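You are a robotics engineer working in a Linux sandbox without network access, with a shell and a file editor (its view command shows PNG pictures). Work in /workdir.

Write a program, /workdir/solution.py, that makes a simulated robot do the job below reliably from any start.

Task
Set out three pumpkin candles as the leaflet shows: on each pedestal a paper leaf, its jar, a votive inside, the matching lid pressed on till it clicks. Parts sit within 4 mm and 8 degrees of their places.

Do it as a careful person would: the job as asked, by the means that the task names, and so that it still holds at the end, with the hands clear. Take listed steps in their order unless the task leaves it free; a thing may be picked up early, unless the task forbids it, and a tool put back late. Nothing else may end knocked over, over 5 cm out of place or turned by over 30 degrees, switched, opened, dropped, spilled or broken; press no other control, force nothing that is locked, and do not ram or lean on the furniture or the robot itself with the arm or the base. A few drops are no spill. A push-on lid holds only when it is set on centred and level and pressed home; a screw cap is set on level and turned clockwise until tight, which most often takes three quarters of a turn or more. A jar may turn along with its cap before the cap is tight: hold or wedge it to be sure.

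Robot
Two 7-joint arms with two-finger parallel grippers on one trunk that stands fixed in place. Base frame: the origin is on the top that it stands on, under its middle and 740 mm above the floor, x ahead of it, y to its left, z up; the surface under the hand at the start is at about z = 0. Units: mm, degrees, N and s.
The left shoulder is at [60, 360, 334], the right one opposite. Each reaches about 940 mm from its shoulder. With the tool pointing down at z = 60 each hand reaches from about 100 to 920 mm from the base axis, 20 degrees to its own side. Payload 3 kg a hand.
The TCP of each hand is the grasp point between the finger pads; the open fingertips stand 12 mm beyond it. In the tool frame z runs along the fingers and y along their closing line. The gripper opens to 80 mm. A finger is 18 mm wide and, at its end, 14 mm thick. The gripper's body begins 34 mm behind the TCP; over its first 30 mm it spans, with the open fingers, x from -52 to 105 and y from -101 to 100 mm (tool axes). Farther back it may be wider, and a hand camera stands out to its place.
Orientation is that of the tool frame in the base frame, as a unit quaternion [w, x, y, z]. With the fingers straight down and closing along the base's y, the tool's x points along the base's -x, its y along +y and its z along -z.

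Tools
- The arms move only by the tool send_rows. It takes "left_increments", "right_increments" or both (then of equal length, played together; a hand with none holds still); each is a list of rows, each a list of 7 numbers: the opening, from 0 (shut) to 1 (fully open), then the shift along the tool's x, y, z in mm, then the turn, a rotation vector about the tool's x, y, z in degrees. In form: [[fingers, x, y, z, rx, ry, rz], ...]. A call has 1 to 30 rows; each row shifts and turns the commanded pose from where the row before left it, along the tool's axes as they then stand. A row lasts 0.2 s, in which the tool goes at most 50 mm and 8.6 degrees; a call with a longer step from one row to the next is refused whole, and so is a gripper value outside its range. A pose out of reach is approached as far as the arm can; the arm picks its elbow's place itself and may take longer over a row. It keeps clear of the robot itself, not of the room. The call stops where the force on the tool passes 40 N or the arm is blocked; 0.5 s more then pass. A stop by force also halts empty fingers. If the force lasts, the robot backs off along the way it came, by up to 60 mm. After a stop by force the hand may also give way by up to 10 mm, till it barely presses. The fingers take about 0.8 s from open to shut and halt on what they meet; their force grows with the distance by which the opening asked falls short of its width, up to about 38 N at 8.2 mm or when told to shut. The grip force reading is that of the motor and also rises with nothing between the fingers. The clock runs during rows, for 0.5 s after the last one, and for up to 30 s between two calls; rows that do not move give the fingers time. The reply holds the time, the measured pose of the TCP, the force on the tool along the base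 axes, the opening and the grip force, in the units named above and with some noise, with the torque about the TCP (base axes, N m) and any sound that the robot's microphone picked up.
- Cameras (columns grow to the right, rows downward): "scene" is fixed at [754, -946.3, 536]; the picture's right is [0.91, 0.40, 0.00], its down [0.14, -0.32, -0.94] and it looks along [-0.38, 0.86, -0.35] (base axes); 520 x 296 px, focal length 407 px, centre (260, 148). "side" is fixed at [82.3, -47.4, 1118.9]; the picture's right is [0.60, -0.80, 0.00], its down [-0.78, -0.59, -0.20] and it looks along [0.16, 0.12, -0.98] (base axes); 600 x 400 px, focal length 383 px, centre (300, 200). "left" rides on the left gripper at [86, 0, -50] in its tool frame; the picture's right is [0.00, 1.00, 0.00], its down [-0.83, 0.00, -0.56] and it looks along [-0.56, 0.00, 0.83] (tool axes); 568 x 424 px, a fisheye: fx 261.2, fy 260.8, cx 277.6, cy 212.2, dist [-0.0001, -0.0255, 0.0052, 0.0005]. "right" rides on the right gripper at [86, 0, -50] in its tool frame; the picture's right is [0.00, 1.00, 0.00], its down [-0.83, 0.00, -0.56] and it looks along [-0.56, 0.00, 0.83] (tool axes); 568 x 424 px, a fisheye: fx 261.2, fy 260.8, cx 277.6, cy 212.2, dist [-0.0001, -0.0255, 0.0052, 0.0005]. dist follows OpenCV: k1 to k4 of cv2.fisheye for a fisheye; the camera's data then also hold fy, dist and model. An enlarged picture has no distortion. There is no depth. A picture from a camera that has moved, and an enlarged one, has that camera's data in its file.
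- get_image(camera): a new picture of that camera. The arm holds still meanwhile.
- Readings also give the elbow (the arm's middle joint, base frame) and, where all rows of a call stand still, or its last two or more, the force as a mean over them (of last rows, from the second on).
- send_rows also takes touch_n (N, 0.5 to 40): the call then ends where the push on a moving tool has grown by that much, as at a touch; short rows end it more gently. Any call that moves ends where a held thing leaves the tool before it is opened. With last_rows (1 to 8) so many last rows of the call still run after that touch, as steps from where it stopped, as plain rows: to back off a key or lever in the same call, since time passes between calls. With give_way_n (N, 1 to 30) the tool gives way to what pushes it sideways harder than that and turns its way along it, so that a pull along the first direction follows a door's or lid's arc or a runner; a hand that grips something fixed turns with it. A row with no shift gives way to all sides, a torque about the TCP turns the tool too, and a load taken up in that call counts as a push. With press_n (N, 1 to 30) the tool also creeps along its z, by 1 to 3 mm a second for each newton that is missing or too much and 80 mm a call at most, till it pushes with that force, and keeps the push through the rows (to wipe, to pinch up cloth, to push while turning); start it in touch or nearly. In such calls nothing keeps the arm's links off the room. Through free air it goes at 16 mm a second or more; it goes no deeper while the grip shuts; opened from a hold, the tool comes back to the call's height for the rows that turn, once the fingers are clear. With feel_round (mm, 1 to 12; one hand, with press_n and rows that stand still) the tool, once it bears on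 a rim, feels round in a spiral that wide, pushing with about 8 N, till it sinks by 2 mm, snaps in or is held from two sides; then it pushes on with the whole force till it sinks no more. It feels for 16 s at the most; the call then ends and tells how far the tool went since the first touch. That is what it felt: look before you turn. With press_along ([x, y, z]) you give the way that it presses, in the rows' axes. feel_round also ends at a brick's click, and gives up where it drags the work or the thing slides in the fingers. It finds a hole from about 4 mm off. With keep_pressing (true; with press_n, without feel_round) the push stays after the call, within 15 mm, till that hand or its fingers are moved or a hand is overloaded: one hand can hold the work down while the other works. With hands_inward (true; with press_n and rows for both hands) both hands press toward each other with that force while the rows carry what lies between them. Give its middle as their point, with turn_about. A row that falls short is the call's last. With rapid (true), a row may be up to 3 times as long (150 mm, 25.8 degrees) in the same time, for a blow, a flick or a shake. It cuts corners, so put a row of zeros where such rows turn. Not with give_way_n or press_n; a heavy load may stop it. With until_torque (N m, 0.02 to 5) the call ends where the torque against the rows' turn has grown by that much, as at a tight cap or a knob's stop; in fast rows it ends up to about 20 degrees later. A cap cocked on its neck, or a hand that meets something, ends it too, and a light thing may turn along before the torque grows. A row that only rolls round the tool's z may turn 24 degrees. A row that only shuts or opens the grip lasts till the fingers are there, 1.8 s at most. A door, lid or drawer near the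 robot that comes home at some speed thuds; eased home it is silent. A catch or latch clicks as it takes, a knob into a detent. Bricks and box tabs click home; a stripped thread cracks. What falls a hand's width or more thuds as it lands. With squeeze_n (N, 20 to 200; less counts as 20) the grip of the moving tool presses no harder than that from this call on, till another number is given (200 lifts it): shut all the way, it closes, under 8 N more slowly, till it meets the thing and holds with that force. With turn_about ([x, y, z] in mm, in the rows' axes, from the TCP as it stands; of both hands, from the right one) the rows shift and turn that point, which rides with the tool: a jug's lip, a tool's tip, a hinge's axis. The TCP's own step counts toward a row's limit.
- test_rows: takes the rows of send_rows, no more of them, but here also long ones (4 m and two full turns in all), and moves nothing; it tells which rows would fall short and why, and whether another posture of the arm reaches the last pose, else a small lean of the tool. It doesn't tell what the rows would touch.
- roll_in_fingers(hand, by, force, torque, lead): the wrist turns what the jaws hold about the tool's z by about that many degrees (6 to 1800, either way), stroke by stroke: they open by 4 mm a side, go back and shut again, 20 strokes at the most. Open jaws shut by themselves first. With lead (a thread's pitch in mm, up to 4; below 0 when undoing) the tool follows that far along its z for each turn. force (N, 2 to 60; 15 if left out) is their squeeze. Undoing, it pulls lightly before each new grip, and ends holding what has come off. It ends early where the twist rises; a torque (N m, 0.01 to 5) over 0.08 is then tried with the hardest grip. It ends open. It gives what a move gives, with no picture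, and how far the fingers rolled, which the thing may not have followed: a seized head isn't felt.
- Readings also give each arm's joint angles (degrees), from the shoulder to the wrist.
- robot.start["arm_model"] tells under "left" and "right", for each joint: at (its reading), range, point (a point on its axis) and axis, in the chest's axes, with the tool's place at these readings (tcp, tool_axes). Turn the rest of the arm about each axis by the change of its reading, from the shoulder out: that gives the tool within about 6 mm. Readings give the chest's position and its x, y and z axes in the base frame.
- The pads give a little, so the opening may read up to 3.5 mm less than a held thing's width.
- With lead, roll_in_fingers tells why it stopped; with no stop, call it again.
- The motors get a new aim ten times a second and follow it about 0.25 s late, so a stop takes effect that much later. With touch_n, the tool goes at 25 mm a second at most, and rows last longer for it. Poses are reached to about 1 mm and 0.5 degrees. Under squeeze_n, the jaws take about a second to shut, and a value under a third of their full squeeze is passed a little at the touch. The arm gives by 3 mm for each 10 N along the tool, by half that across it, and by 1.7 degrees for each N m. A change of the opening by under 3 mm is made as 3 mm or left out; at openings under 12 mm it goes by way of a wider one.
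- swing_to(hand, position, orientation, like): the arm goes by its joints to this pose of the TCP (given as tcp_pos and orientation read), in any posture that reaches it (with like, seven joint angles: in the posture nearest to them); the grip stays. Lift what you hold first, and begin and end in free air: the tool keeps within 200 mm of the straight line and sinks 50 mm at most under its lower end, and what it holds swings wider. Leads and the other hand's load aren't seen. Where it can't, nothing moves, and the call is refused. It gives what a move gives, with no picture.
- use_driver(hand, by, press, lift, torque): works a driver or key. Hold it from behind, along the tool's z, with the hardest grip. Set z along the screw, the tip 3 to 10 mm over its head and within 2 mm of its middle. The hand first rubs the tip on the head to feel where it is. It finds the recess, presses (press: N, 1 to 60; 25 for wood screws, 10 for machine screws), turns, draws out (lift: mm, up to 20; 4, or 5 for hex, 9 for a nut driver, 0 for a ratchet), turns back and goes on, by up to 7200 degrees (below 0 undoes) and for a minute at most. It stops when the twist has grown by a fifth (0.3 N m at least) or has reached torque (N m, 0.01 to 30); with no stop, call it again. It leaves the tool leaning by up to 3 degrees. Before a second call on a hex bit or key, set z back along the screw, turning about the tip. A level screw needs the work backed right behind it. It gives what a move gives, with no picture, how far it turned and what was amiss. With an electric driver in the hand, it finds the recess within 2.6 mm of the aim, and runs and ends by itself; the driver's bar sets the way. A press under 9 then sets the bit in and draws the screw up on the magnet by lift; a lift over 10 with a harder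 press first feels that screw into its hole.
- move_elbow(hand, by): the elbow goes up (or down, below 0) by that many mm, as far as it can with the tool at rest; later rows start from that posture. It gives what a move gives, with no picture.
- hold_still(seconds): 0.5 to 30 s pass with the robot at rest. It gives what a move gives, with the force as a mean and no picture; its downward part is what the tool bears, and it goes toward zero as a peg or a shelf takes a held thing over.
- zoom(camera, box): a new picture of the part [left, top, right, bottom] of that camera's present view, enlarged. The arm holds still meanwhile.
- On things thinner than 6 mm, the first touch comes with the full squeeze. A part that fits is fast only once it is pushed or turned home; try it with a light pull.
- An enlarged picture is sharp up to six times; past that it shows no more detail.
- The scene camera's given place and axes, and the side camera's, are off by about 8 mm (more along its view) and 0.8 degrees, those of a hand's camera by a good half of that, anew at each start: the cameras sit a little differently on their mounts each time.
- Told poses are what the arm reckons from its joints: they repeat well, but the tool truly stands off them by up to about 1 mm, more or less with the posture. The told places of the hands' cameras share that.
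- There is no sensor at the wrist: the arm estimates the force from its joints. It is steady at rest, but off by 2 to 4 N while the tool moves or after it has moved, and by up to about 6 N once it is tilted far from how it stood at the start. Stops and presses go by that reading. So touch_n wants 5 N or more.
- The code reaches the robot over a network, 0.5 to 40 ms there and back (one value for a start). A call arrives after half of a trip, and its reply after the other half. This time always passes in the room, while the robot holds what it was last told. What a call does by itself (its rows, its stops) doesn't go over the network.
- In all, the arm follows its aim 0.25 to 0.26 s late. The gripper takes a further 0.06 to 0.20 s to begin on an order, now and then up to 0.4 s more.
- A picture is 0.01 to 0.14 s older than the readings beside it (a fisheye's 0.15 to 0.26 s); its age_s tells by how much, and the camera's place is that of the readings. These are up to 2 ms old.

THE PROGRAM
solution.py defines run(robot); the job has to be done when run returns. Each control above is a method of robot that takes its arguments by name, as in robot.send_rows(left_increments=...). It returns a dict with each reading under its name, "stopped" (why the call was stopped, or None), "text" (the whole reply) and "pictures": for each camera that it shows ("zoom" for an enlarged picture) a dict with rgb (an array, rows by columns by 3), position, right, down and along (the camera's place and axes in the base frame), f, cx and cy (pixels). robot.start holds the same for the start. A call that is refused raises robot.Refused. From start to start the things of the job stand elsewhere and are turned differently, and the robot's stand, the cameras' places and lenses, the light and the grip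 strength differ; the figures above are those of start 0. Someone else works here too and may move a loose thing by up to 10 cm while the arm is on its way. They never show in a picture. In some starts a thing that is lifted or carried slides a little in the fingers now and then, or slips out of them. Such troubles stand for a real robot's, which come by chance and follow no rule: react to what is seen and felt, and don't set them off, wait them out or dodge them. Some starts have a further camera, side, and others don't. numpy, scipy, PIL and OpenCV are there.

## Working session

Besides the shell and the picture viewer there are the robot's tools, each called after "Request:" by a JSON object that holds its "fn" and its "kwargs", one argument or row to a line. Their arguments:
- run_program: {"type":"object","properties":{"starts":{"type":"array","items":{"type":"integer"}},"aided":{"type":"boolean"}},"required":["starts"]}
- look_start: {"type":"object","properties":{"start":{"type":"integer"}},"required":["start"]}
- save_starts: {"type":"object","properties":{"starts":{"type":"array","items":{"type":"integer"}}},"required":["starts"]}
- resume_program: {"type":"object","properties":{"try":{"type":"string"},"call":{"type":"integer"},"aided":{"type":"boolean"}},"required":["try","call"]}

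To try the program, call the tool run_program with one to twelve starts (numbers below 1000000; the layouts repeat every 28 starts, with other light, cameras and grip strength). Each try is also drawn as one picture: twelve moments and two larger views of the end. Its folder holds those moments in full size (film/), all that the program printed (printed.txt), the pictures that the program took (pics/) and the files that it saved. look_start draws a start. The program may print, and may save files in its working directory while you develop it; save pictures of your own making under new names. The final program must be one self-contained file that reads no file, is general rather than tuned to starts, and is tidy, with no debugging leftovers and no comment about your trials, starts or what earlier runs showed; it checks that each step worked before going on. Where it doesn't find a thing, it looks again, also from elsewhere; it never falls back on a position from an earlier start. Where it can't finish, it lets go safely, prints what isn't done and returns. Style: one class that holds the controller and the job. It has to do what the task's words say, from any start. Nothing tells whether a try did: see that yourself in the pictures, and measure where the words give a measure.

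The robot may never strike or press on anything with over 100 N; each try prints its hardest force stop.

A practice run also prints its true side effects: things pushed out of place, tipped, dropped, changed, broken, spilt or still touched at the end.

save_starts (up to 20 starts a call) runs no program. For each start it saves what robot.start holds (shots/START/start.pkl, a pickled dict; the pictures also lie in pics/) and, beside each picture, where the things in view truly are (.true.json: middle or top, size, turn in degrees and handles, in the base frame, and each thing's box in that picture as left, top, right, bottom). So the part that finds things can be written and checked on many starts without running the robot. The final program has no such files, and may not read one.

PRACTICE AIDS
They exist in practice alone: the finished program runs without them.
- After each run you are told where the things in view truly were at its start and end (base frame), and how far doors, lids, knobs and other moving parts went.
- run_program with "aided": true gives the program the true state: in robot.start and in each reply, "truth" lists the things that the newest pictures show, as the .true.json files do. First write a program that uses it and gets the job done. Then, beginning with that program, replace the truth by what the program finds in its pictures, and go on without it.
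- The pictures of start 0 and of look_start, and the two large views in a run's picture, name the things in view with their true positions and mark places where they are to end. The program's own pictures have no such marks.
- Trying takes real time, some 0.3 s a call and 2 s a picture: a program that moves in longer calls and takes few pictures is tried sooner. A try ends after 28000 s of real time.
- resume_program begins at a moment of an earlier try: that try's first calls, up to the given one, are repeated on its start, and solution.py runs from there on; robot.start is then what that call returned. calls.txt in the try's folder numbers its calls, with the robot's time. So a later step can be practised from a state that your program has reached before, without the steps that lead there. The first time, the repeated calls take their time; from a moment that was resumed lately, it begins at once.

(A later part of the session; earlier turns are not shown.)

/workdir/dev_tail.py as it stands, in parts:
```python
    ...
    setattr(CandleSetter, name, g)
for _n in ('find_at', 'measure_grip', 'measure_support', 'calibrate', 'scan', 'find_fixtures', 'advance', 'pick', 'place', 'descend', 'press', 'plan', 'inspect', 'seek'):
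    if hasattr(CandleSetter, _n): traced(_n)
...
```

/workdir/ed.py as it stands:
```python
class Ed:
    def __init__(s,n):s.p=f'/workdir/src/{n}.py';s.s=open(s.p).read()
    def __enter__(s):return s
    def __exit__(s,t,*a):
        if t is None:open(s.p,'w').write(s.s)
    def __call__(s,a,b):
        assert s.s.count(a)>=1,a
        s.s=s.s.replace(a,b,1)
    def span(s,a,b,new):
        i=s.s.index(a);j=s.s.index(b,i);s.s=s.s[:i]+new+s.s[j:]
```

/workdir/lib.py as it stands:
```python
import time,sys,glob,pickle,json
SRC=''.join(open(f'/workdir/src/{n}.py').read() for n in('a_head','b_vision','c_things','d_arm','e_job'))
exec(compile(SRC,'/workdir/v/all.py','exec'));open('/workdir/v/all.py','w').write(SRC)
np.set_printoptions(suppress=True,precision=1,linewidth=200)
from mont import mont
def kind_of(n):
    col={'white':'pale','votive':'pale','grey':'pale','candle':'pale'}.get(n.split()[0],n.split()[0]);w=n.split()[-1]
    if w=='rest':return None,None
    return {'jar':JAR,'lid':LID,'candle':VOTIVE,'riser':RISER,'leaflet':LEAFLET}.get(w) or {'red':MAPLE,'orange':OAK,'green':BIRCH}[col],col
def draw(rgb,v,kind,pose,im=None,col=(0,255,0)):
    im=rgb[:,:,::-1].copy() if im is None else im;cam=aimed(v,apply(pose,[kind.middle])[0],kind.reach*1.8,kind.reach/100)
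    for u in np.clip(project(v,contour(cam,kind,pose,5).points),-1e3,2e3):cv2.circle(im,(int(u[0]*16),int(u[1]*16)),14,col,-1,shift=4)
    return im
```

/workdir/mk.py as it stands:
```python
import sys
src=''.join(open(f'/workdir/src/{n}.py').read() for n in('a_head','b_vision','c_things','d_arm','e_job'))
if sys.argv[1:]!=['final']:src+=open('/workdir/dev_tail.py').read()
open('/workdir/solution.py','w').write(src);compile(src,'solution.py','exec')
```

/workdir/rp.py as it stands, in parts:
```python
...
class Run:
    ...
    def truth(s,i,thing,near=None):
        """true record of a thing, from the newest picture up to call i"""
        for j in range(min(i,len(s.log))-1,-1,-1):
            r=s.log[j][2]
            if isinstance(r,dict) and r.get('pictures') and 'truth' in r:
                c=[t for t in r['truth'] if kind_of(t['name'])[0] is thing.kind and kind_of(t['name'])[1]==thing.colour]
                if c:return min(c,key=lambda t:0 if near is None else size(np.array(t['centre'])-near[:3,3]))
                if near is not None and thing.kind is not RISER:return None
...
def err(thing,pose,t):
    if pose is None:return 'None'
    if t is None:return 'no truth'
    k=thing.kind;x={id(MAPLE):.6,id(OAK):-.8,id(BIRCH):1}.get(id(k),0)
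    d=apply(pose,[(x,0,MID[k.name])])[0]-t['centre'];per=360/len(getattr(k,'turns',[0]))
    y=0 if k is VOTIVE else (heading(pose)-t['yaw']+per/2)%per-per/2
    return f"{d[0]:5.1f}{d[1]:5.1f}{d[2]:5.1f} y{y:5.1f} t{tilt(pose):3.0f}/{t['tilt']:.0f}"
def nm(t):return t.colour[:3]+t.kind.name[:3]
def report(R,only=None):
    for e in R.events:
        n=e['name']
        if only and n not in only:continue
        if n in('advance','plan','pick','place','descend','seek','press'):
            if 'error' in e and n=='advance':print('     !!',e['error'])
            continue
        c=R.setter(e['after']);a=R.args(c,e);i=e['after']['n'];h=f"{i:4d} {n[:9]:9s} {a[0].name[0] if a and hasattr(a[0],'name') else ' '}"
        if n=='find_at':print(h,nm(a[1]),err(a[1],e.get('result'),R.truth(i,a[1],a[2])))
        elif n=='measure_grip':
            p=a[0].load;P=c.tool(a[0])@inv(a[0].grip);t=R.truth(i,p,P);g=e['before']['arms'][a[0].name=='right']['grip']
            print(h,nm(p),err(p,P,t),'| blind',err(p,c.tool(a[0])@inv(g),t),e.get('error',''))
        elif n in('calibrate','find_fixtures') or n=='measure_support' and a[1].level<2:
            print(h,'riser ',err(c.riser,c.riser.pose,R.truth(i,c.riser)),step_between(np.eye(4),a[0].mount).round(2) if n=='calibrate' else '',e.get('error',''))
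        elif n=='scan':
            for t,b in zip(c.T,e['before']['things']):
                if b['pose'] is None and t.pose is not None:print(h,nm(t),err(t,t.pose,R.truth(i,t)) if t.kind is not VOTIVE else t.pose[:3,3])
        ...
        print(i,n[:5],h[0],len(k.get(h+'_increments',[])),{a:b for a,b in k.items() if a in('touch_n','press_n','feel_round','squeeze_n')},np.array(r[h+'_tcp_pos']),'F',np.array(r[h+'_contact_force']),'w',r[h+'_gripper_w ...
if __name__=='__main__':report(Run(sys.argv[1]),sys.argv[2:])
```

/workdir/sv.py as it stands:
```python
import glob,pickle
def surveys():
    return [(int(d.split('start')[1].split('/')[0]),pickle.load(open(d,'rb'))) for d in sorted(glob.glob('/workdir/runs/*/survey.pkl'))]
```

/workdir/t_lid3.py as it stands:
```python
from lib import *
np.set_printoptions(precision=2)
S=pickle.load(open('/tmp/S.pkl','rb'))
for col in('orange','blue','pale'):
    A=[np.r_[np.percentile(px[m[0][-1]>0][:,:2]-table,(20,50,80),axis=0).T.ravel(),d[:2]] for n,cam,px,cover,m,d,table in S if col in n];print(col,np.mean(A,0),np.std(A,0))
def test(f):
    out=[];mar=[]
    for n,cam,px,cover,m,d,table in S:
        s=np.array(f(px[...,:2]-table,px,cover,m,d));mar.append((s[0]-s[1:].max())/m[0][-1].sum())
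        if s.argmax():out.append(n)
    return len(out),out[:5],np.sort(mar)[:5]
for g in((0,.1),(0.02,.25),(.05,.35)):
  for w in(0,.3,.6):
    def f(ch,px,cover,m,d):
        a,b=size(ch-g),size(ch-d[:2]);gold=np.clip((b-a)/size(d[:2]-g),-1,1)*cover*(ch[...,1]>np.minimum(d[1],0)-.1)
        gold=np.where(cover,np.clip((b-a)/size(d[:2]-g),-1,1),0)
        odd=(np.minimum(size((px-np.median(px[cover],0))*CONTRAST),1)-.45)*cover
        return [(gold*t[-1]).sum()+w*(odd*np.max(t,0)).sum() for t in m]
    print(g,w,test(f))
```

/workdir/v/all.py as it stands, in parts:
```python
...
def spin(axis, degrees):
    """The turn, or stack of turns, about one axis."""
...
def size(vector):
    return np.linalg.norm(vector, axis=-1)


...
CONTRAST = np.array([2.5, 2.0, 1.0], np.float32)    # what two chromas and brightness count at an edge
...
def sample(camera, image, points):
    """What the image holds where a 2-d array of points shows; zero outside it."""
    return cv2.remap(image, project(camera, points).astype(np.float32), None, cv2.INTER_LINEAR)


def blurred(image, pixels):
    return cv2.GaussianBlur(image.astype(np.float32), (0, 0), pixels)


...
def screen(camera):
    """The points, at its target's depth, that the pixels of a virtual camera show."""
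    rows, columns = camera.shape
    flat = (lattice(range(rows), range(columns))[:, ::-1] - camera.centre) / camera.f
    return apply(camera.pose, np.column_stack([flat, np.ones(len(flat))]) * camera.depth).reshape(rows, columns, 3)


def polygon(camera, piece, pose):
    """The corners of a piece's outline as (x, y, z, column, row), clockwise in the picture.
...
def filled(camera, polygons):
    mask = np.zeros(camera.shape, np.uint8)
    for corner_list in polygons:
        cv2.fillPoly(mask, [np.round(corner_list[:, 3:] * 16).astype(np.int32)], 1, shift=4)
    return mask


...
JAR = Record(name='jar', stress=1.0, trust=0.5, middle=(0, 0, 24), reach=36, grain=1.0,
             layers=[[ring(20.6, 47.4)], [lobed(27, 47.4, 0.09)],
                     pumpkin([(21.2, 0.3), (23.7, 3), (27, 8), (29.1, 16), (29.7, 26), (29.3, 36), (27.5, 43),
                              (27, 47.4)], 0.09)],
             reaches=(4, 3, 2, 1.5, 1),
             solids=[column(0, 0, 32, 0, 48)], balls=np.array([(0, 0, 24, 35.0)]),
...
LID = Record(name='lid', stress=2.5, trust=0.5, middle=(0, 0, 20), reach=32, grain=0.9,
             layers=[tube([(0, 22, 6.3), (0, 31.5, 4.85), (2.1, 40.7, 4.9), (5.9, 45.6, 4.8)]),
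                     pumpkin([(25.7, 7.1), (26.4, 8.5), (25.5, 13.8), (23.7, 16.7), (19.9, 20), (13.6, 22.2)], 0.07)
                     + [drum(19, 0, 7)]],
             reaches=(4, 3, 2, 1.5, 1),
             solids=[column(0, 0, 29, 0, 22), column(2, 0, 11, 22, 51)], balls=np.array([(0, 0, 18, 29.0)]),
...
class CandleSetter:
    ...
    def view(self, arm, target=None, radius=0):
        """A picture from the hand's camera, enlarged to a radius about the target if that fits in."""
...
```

```bash
cd /workdir; cat >> t_lid3.py <<'EOF'
print()
for name in('A','B','C'):
  for w in(0,.3,.6,1):
    def f(ch,px,cover,m,d):
        u=px-np.median(px[cover],0);odd=np.minimum(size(u*CONTRAST),1)-.45
        gold=(np.abs(ch[...,0]-.14)<.17)&(ch[...,1]>.12)
        if name=='B':gold=1/(1+(size((ch-(.13,.36))/(.16,.28)))**4)
        if name=='C':gold=np.clip(1.5-size((ch-(.13,.38))/(.16,.28)),0,1)
        glint=blurred(u[...,2]>.3,1.5)>.1
        return [((gold-.3)*t[-1]).sum()+w*(odd*cover*~glint*np.max(t,0)).sum() for t in m]
    print(name,w,test(f))
EOF
python t_lid3.py | tail -12
```

```text
A 0 (3, ['10pale', '40pale', '45pale'], array([-0.07, -0.  , -0.  ,  0.  ,  0.02]))
A 0.3 (1, ['40pale'], array([-0.01,  0.02,  0.03,  0.04,  0.04]))
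A 0.6 (0, [], array([0.03, 0.05, 0.05, 0.06, 0.07]))
A 1 (0, [], array([0.04, 0.08, 0.08, 0.08, 0.08]))
B 0 (2, ['40pale', '40orange'], array([-0.01, -0.  ,  0.01,  0.01,  0.01]))
B 0.3 (0, [], array([0.02, 0.02, 0.03, 0.03, 0.03]))
B 0.6 (0, [], array([0.03, 0.04, 0.04, 0.04, 0.04]))
B 1 (0, [], array([0.03, 0.04, 0.05, 0.05, 0.06]))
C 0 (1, ['40pale'], array([-0.  ,  0.01,  0.01,  0.02,  0.02]))
C 0.3 (0, [], array([0.04, 0.04, 0.04, 0.05, 0.05]))
C 0.6 (0, [], array([0.05, 0.05, 0.06, 0.06, 0.06]))
C 1 (0, [], array([0.06, 0.06, 0.07, 0.07, 0.07]))
```

```bash
cd /workdir; python - <<'EOF'
from ed import Ed
with Ed('b_vision') as r:
    r('''    """A lid's outline is the same at ten turns: the one at which its stem covers most of what
    is not coloured like its dome."""''','''    """A lid's outline is the same at ten turns: the one at which its stem covers most of what
    is not coloured like its dome, and the stem's cap most gold."""''')
    r("    points, turns = screen(camera), pose @ spin(Z, np.arange(0, 360, 36))\n    pixels, usable = sample(view, view.pixels, points) * CONTRAST, sample(view, view.open, points)\n    stem, dome = LID.layers\n    cover = filled(camera, [polygon(camera, piece, pose) for piece in dome]) > 0\n    unlike = pixels - np.median(pixels[cover], 0)\n",
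"""    pixels, usable = (sample(view, image, screen(camera)) for image in (view.pixels, view.open))
    stem, dome = LID.layers

    def mask(pieces, turn):
        return usable * filled(camera, [polygon(camera, piece, turn) for piece in pieces])

    cover = mask(dome, pose) > 0
    if not cover.any():
        return pose
    unlike = (pixels - np.median(pixels[cover], 0)) * CONTRAST
""")
    r.span("    odd = (np.minimum(size(unlike)","def recognise","""    odd = (np.minimum(size(unlike), 1.0) - 0.45) * cover * ~glint
    gold = np.clip(1.5 - size((pixels[..., :2] - view.table - (0.13, 0.38)) / (0.16, 0.28)), 0, 1) - 0.3
    return max(pose @ JAR.turns, key=lambda turn: (odd * mask(stem, turn) + gold * mask(stem[-1:], turn)).sum())


""")
EOF
python t_lid.py; sed -i "s/'inspect', 'seek')/'see_riser', 'seek', 'drag', 'judge')/" dev_tail.py; python mk.py
```

```text
37blue 12; 40blue -13; 40orange -11; 3 of 63
```

Request:
{"fn": "run_program", "kwargs": {
  "starts": [75,79,60,66],
  "aided": true
}}

```text
start 75: the program ran to its end; ended at 859 s after 652 calls; force stops 0; side effects: none; picture: runs/013_start75/film.png
truly, at the start (base frame, mm): grey candle riser middle [217.0, 241.0, 38.0], turned -87.0 degrees; red maple paper leaf middle [517.0, 612.0, 24.0], turned 145.0 degrees; white pumpkin jar middle [132.0, -129.0, 24.0], turned 64.0 degrees; votive candle middle [416.0, -189.0, 19.0], turned -120.0 degrees; orange oak paper leaf middle [106.0, 518.0, 22.0], turned -9.0 degrees; blue pumpkin jar middle [364.0, 301.0, 24.0], turned 113.0 degrees; votive candle middle [415.0, -53.0, 19.0], turned 84.0 degrees; green birch paper leaf middle [319.0, 584.0, 26.0], turned 96.0 degrees; orange pumpkin jar middle [63.0, 208.0,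 24.0], turned 177.0 degrees; votive candle middle [79.0, 50.0, 19.0], turned -99.0 degrees; white jar lid middle [333.0, -86.0, 25.0], turned 55.0 degrees; blue jar lid middle [179.0, -234.0, 25.0], turned 137.0 degrees; orange jar lid middle [360.0, 77.0, 25.0], turned 40.0 degrees; candle leaflet middle [556.0, 217.0, 133.0], turned -89.0 degrees; leaf rest middle [329.0, 539.0, 8.0], turned -80.0 degrees
truly, at the end (base frame, mm): grey candle riser middle [217.0, 241.0, 38.0], turned -87.0 degrees; red maple paper leaf middle [207.0, 380.0, 54.0], turned 164.0 degrees; white pumpkin jar middle [132.0, -129.0, 24.0], turned 64.0 degrees; votive candle middle [221.0, 105.0, 82.0], turned -63.0 degrees; orange oak paper leaf middle [215.0, 242.0, 89.0], turned -166.0 degrees; blue pumpkin jar middle [215.0, 241.0, 100.0], turned -161.0 degrees; votive candle middle [214.0, 241.0, 101.0], turned 121.0 degrees; green birch paper leaf middle [220.0, 104.0, 70.0], turned -156.0 degrees; orange pumpkin jar middle [223.0, 106.0, 81.0], turned 165.0 degrees; votive candle middle [79.0, 50.0, 19.0], turned -99.0 degrees; white jar lid middle [333.0, -86.0, 25.0], turned 55.0 degrees; blue jar lid middle [215.0, 241.0, 142.0], turned -86.0 degrees; orange jar lid middle [223.0, 106.0, 123.0], turned -86.0 degrees
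votive for the white jar: the way down is not clear
red leaf: it sits 6.5 mm and 4 degrees off
red leaf: it sits 4.6 mm and 3 degrees off
red leaf: it sits 4.3 mm and 3 degrees off
green leaf: it sits 2.4 mm and 0 degrees off
orange leaf: the way down is not clear
orange leaf: the way down is not clear
red leaf: it sits 4.2 mm and 3 degrees off
red leaf: it sits 4.6 mm and 3 degrees off
red leaf: it sits 5.8 mm and 4 degrees off
red leaf: it sits 3.7 mm and 4 degrees off
red leaf: it sits 3.5 mm and 4 degrees off
red leaf: it sits 3.6 mm and 2 degrees off
red leaf: it sits 4.2 mm and 4 degrees off
orange jar: the way down is not clear
Not done: red leaf, white jar, votive for the white jar, white lid

start 79: the program ran to its end; ended at 635 s after 498 calls; force stops 0; side effects: none; picture: runs/013_start79/film.png
truly, at the start (base frame, mm): grey candle riser middle [295.0, -217.0, 38.0], turned 95.0 degrees; red maple paper leaf middle [488.0, 239.0, 28.0], turned -102.0 degrees; white pumpkin jar middle [462.0, -33.0, 24.0], turned -98.0 degrees; votive candle middle [503.0, -386.0, 19.0], turned 60.0 degrees; orange oak paper leaf middle [80.0, 192.0, 14.0], turned -77.0 degrees; blue pumpkin jar middle [149.0, -152.0, 24.0], turned 43.0 degrees; votive candle middle [434.0, -114.0, 19.0], turned -27.0 degrees; green birch paper leaf middle [247.0, 306.0, 24.0], turned 79.0 degrees; orange pumpkin jar middle [124.0, 13.0, 24.0], turned 154.0 degrees; votive candle middle [474.0, -186.0, 19.0], turned 136.0 degrees; white jar lid middle [378.0, -578.0, 25.0], turned 88.0 degrees; blue jar lid middle [622.0, -475.0, 25.0], turned -2.0 degrees; orange jar lid middle [401.0, -494.0, 25.0], turned -176.0 degrees; candle leaflet middle [656.0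, -113.0, 133.0], turned -94.0 degrees; leaf rest middle [309.0, 239.0, 8.0], turned -93.0 degrees
truly, at the end (base frame, mm): grey candle riser middle [295.0, -217.0, 38.0], turned 95.0 degrees; red maple paper leaf middle [310.0, -351.0, 54.0], turned -10.0 degrees; white pumpkin jar middle [308.0, -350.0, 65.0], turned -152.0 degrees; votive candle middle [307.0, -351.0, 66.0], turned 141.0 degrees; orange oak paper leaf middle [295.0, -216.0, 89.0], turned 15.0 degrees; blue pumpkin jar middle [294.0, -218.0, 100.0], turned -83.0 degrees; votive candle middle [295.0, -217.0, 101.0], turned -22.0 degrees; green birch paper leaf middle [284.0, -81.0, 70.0], turned 25.0 degrees; orange pumpkin jar middle [281.0, -84.0, 81.0], turned 132.0 degrees; votive candle middle [280.0, -83.0, 82.0], turned -169.0 degrees; white jar lid middle [308.0, -350.0, 107.0], turned 102.0 degrees; blue jar lid middle [294.0, -218.0, 142.0], turned 98.0 degrees; orange jar lid middle [281.0, -84.0, 123.0], turned 96.0 degrees
red leaf: it sits 2.8 mm and 1 degrees off
orange leaf: the way down is not clear
orange leaf: the way down is not clear
orange leaf: it is not held as it should be
orange leaf: it is not held as it should be
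orange jar: it sits 2.7 mm and 8 degrees off
All three candles are set out.

start 60: the program ran to its end; ended at 577 s after 462 calls; force stops 9, the hardest at 63 N; side effects: none; picture: runs/013_start60/film.png
truly, at the start (base frame, mm): grey candle riser middle [335.0, 156.0, 38.0], turned -88.0 degrees; red maple paper leaf middle [521.0, 489.0, 23.0], turned -81.0 degrees; white pumpkin jar middle [194.0, 316.0, 29.0], turned -70.0 degrees; votive candle middle [332.0, -124.0, 19.0], turned -72.0 degrees; orange oak paper leaf middle [113.0, 518.0, 24.0], turned -63.0 degrees; blue pumpkin jar middle [172.0, 196.0, 24.0], turned -48.0 degrees; votive candle middle [144.0, -40.0, 19.0], turned 28.0 degrees; green birch paper leaf middle [350.0, 482.0, 26.0], turned -105.0 degrees; orange pumpkin jar middle [202.0, 88.0, 24.0], turned 112.0 degrees; votive candle middle [241.0, -271.0, 19.0], turned 112.0 degrees; white jar lid middle [409.0, -205.0, 25.0], turned -34.0 degrees; blue jar lid middle [454.0, 37.0, 25.0], turned -39.0 degrees; orange jar lid middle [586.0, -223.0, 25.0], turned 161.0 degrees; candle leaflet middle [641.0, 156.0, 133.0], turned -101.0 degrees
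truly, at the end (base frame, mm): grey candle riser middle [335.0, 156.0, 38.0], turned -88.0 degrees; red maple paper leaf middle [326.0, 293.0, 54.0], turned 167.0 degrees; white pumpkin jar middle [194.0, 316.0, 29.0], turned -70.0 degrees; votive candle middle [335.0, 157.0, 101.0], turned -36.0 degrees; orange oak paper leaf middle [336.0, 158.0, 89.0], turned -168.0 degrees; blue pumpkin jar middle [336.0, 157.0, 100.0], turned -13.0 degrees; votive candle middle [144.0, -40.0, 19.0], turned 28.0 degrees; green birch paper leaf middle [337.0, 21.0, 70.0], turned -158.0 degrees; orange pumpkin jar middle [340.0, 23.0, 81.0], turned 166.0 degrees; votive candle middle [339.0, 24.0, 82.0], turned 151.0 degrees; white jar lid middle [409.0, -205.0, 25.0], turned -34.0 degrees; blue jar lid middle [336.0, 157.0, 142.0], turned -87.0 degrees; orange jar lid middle [340.0, 23.0, 123.0], turned -86.0 degrees
ed
orange leaf: the fingers did not close on it
orange leaf: it lies otherwise than it seemed
orange leaf: it lies otherwise than it seemed
orange leaf: it lies otherwise than it seemed
white jar: the white jar is not where it was
white jar: the white jar is not where it was
white jar: the white jar is not where it was
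orange jar: it sits 2.5 mm and 2 degrees off
orange jar: it sits 1.2 mm and 8 degrees off
blue jar: it sits 2.7 mm and 2 degrees off
white jar: the arm was stopped: stopped (left hand): the force on the tool passed its limit at 40 N (the readings are from after the stop); the commanded pose is now the measured one
white jar: no grip reaches it
white jar: no grip reaches it
white jar: no grip reaches it
white jar: no grip reaches it
white jar: no grip reaches it
white jar: no grip reaches it
votive for the orange jar: the arm was stopped: stopped (left hand): the force on the tool passed its limit at 63 N (the readings are from after the stop); the commanded pose is now the measured one
votive for the orange jar: the arm was stopped: stopped (left hand): the force on the tool passed its limit at 40 N (the readings are from after the stop); the commanded pose is now the measured one
votive for the orange jar: the arm was stopped: stopped (left hand): the force on the tool passed its limit at 40 N (the readings are from after the stop); the commanded pose is now the measured one
votive for the blue jar: the arm was stopped: stopped (left hand): the force on the tool passed its limit at 40 N (the readings are from after the stop); the commanded pose is now the measured one
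votive for the blue jar: the arm was stopped: stopped (left hand): the force on the tool passed its limit at 40 N (the readings are from after the stop); the commanded pose is now the measured one
votive for the blue jar: the arm was stopped: stopped (left hand): the force on the tool passed its limit at 40 N (the readings are from after the stop); the commanded pose is now the measured one
votive for the orange jar: the arm was stopped: stopped (left hand): the force on the tool passed its limit at 40 N (the readings are from after the stop); the commanded pose is now the measured one
votive for the orange jar: the arm was stopped: stopped (left hand): the force on the tool passed its limit at 40 N (the readings are from after the stop); the commanded pose is now the measured one
blue lid: it slipped out of the fingers
Not done: white jar, votive for the white jar, white lid

start 66: the program ran to its end; ended at 547 s after 435 calls; force stops 0; side effects: none; picture: runs/013_start66/film.png
truly, at the start (base frame, mm): grey candle riser middle [323.0, -106.0, 38.0], turned -89.0 degrees; red maple paper leaf middle [383.0, 204.0, 30.0], turned -82.0 degrees; white pumpkin jar middle [192.0, -345.0, 24.0], turned -109.0 degrees; votive candle middle [172.0, -168.0, 19.0], turned -25.0 degrees; orange oak paper leaf middle [57.0, 200.0, 25.0], turned -120.0 degrees; blue pumpkin jar middle [145.0, -69.0, 24.0], turned -135.0 degrees; votive candle middle [530.0, -390.0, 19.0], turned 130.0 degrees; green birch paper leaf middle [250.0, 193.0, 30.0], turned -84.0 degrees; orange pumpkin jar middle [101.0, 21.0, 24.0], turned -179.0 degrees; votive candle middle [450.0, -551.0, 19.0], turned 19.0 degrees; white jar lid middle [131.0, -480.0,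 25.0], turned -164.0 degrees; blue jar lid middle [333.0, -557.0, 25.0], turned -106.0 degrees; orange jar lid middle [350.0, -423.0, 25.0], turned 55.0 degrees; candle leaflet middle [679.0, -110.0, 133.0], turned -91.0 degrees
truly, at the end (base frame, mm): grey candle riser middle [323.0, -106.0, 38.0], turned -89.0 degrees; red maple paper leaf middle [317.0, 28.0, 54.0], turned 167.0 degrees; white pumpkin jar middle [321.0, 29.0, 65.0], turned -123.0 degrees; votive candle middle [320.0, 28.0, 66.0], turned -74.0 degrees; orange oak paper leaf middle [323.0, -106.0, 89.0], turned -169.0 degrees; blue pumpkin jar middle [322.0, -105.0, 100.0], turned -88.0 degrees; votive candle middle [323.0, -107.0, 101.0], turned -175.0 degrees; green birch paper leaf middle [320.0, -244.0, 70.0], turned -159.0 degrees; orange pumpkin jar middle [324.0, -243.0, 81.0], turned -123.0 degrees; votive candle middle [324.0, -244.0, 82.0], turned 54.0 degrees; white jar lid middle [321.0, 29.0, 107.0], turned -88.0 degrees; blue jar lid middle [322.0, -105.0, 142.0], turned -88.0 degrees; orange jar lid middle [324.0, -243.0, 123.0], turned -90.0 degrees
orange leaf: the way down is not clear
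white jar: it sits 4.2 mm and 1 degrees off
All three candles are set out.
```

```bash
cd /workdir; python - <<'EOF'
p='rp.py';s=open(p).read()
s=s.replace("if n in('advance','plan','pick','place','descend','seek','press'):","if n in('advance','plan','pick','place','descend','seek','press','drag','judge','measure_support'):")
s=s.replace("print('     !!',e['error'])","pass")
s=s.replace("    for e in R.events:\n        n=e['name']\n","    for e in sorted(R.events,key=lambda e:(e['after']['n'],-e['before']['n'])):\n        n=e['name']\n        if not lo<=e['after']['n']<=hi:continue\n        if 'error' in e and n in('advance','place') :print('     !!',e['error'][:60])\n        if n=='plan' and 'error' not in e:print('--')\n")
s=s.replace("def report(R,only=None):","def report(R,only=None,lo=0,hi=9999):")
s=s.replace("        elif n=='scan':","        elif n=='see_riser':print(h,'riser ',err(c.riser,e.get('result'),R.truth(i,c.riser)))\n        elif n=='scan':")
s=s.replace("report(Run(sys.argv[1]),sys.argv[2:])","report(Run(sys.argv[1]),sys.argv[4:],*map(int,sys.argv[2:4]))")
s=s.replace("        if 'error' in e and n in('advance','place') :","        if 'error' in e and n in('advance','place') and not(n=='advance' and any(o.get('error')==e['error'] and o['name']=='place' and o['after']['n']==e['after']['n'] for o in R.events)):")
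open(p,'w').write(s)
EOF
python rp.py 013_start60 0 260
```

```text
  11 find_fixt   riser   -8.5 -4.9 -0.5 y  0.2 t  0/0  
  21 calibrate r riser   -0.7 -0.1 -0.5 y  0.3 t  0/0 [-2.7  0.5 -9.4  0.1  0.1  0. ] 
  33 scan      r paljar 452.4-801.4  4.4 y -5.4 t 74/86
  33 scan      r orajar  -1.2  1.0 -0.0 y  0.0 t  0/0
  33 scan      r palvot [142.2 -39.   -0. ]
  33 scan      r palvot [ 239.5 -271.    -0. ]
  33 scan      r palvot [ 330.6 -124.3   -0. ]
  33 scan      r pallid  -1.4 -0.2  0.0 y -2.1 t  0/0
  33 scan      r oralid  -2.0 -0.3 -0.1 y  0.3 t  0/0
  33 scan      r blulid  -0.7 -1.3 -0.0 y -0.9 t  0/0
  43 calibrate l riser   -0.1  1.2 -0.5 y  0.4 t  0/0 [ 0.2  3.1  5.1 -0.2  0.5 -0.2] 
--
  51 scan      l redlea  -1.0  3.4 -0.1 y -0.0 t  9/9
  51 scan      l grelea  -0.5  6.3 -4.6 y  0.6 t  7/11
  51 scan      l oralea  -3.1  3.3 -0.3 y -0.7 t 14/14
  51 scan      l blujar  -1.8  1.8 -0.0 y -0.5 t  0/0
  56 find_at   l redlea   0.5  0.3  2.0 y -0.1 t  9/9
  65 measure_g l redlea  -0.1 -0.2  2.5 y -0.3 t  2/3 | blind  -0.3  0.0  5.2 y -0.4 t  0/3 
  66 see_riser l riser   -0.7 -0.3 -0.5 y  0.4 t  0/0
  75 find_at   l redlea   0.5  0.9  0.1 y  0.2 t  0/0
--
  76 see_riser l riser   -0.1  0.4 -0.5 y  0.4 t  0/0
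  80 find_at   l grelea   0.8  0.7 -1.3 y  0.0 t  8/11
  90 measure_g l grelea  -0.7 -0.3  1.3 y  0.6 t  2/2 | blind   0.6  0.1 -1.3 y  0.6 t  0/2 
  91 see_riser l riser   -1.1  1.9 -0.5 y  0.3 t  0/0
 100 find_at   l grelea  -0.4  0.1 -0.1 y  0.3 t  0/0
--
 101 see_riser l riser   -0.4  1.8 -0.5 y  0.4 t  0/0
--
 107 find_at   l oralea  43.2-53.7 10.3 y  7.6 t 14/0
     !! it lies otherwise than it seemed
 111 find_at   l oralea  34.2-41.6 10.8 y  7.3 t 12/0
--
     !! the fingers did not close on it
--
 123 find_at   l oralea  27.2-24.7  8.0 y -4.1 t 16/0
     !! it lies otherwise than it seemed
--
 128 find_at   l oralea  11.0-18.8  9.4 y 14.3 t 12/0
     !! it lies otherwise than it seemed
--
 132 find_at   l oralea   0.1 -0.6  2.1 y  0.4 t  0/0
     !! it lies otherwise than it seemed
 136 find_at   l oralea   0.8 -0.4  2.3 y  0.4 t  1/0
 146 measure_g l oralea  -0.9 -0.2  2.1 y  0.5 t  0/0 | blind  -0.9 -0.2  2.1 y  0.5 t  0/0 
 147 see_riser l riser   -0.9  1.6 -0.5 y  0.5 t  0/0
 156 find_at   l oralea  -1.1  1.2  0.1 y -0.1 t  0/0
--
 157 see_riser l riser   -0.6  1.7 -0.5 y  0.4 t  0/0
 163 find_at   r paljar None
     !! the white jar is not where it was
--
 168 scan      r paljar 209.0-809.7 -2.5 y  0.4 t 91/86
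 172 find_at   r paljar None
     !! the white jar is not where it was
--
 176 scan      r paljar 418.9-809.6 -1.7 y -2.0 t 90/86
--
 180 find_at   r paljar None
     !! the white jar is not where it was
 188 find_at   r orajar  -1.1  0.4  0.0 y -2.2 t  0/0
 197 measure_g r orajar  -0.2 -1.3  0.2 y -1.7 t  0/0 | blind  -0.2 -1.3  0.2 y -1.7 t  0/0 
 198 see_riser r riser   -0.7  0.9 -0.5 y  0.2 t  0/0
 207 find_at   r orajar  -1.7  0.6  0.0 y  0.7 t  0/0
--
 208 see_riser r riser   -0.8  0.0 -0.5 y  0.3 t  0/0
     !! it sits 2.5 mm and 2 degrees off
 212 find_at   r orajar  -1.0  0.1  0.0 y -0.2 t  0/0
 221 measure_g r orajar  -1.1  0.7  0.0 y  0.6 t  0/0 | blind  -1.1  0.7  0.0 y  0.6 t  0/0 
 222 see_riser r riser   -1.9 -0.7 -0.5 y  0.4 t  0/0
 231 find_at   r orajar  -0.7  0.7  0.0 y -2.6 t  0/0
--
 232 see_riser r riser   -0.8  0.4 -0.5 y  0.4 t  0/0
     !! it sits 1.2 mm and 8 degrees off
 236 find_at   r orajar  -1.1  0.1  0.1 y -1.8 t  0/0
 245 measure_g r orajar   0.6  1.2  0.0 y -2.7 t  0/0 | blind   0.6  1.2  0.0 y -2.7 t  0/0 
 246 see_riser r riser   -0.6  0.9 -0.5 y  0.2 t  0/0
 255 find_at   r orajar  -1.1 -0.1  0.0 y -1.8 t  0/0
--
 256 see_riser r riser   -0.8  0.1 -0.5 y  0.4 t  0/0
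 260 find_at   r blujar  -0.6  0.8 -0.0 y -0.3 t  0/0
```

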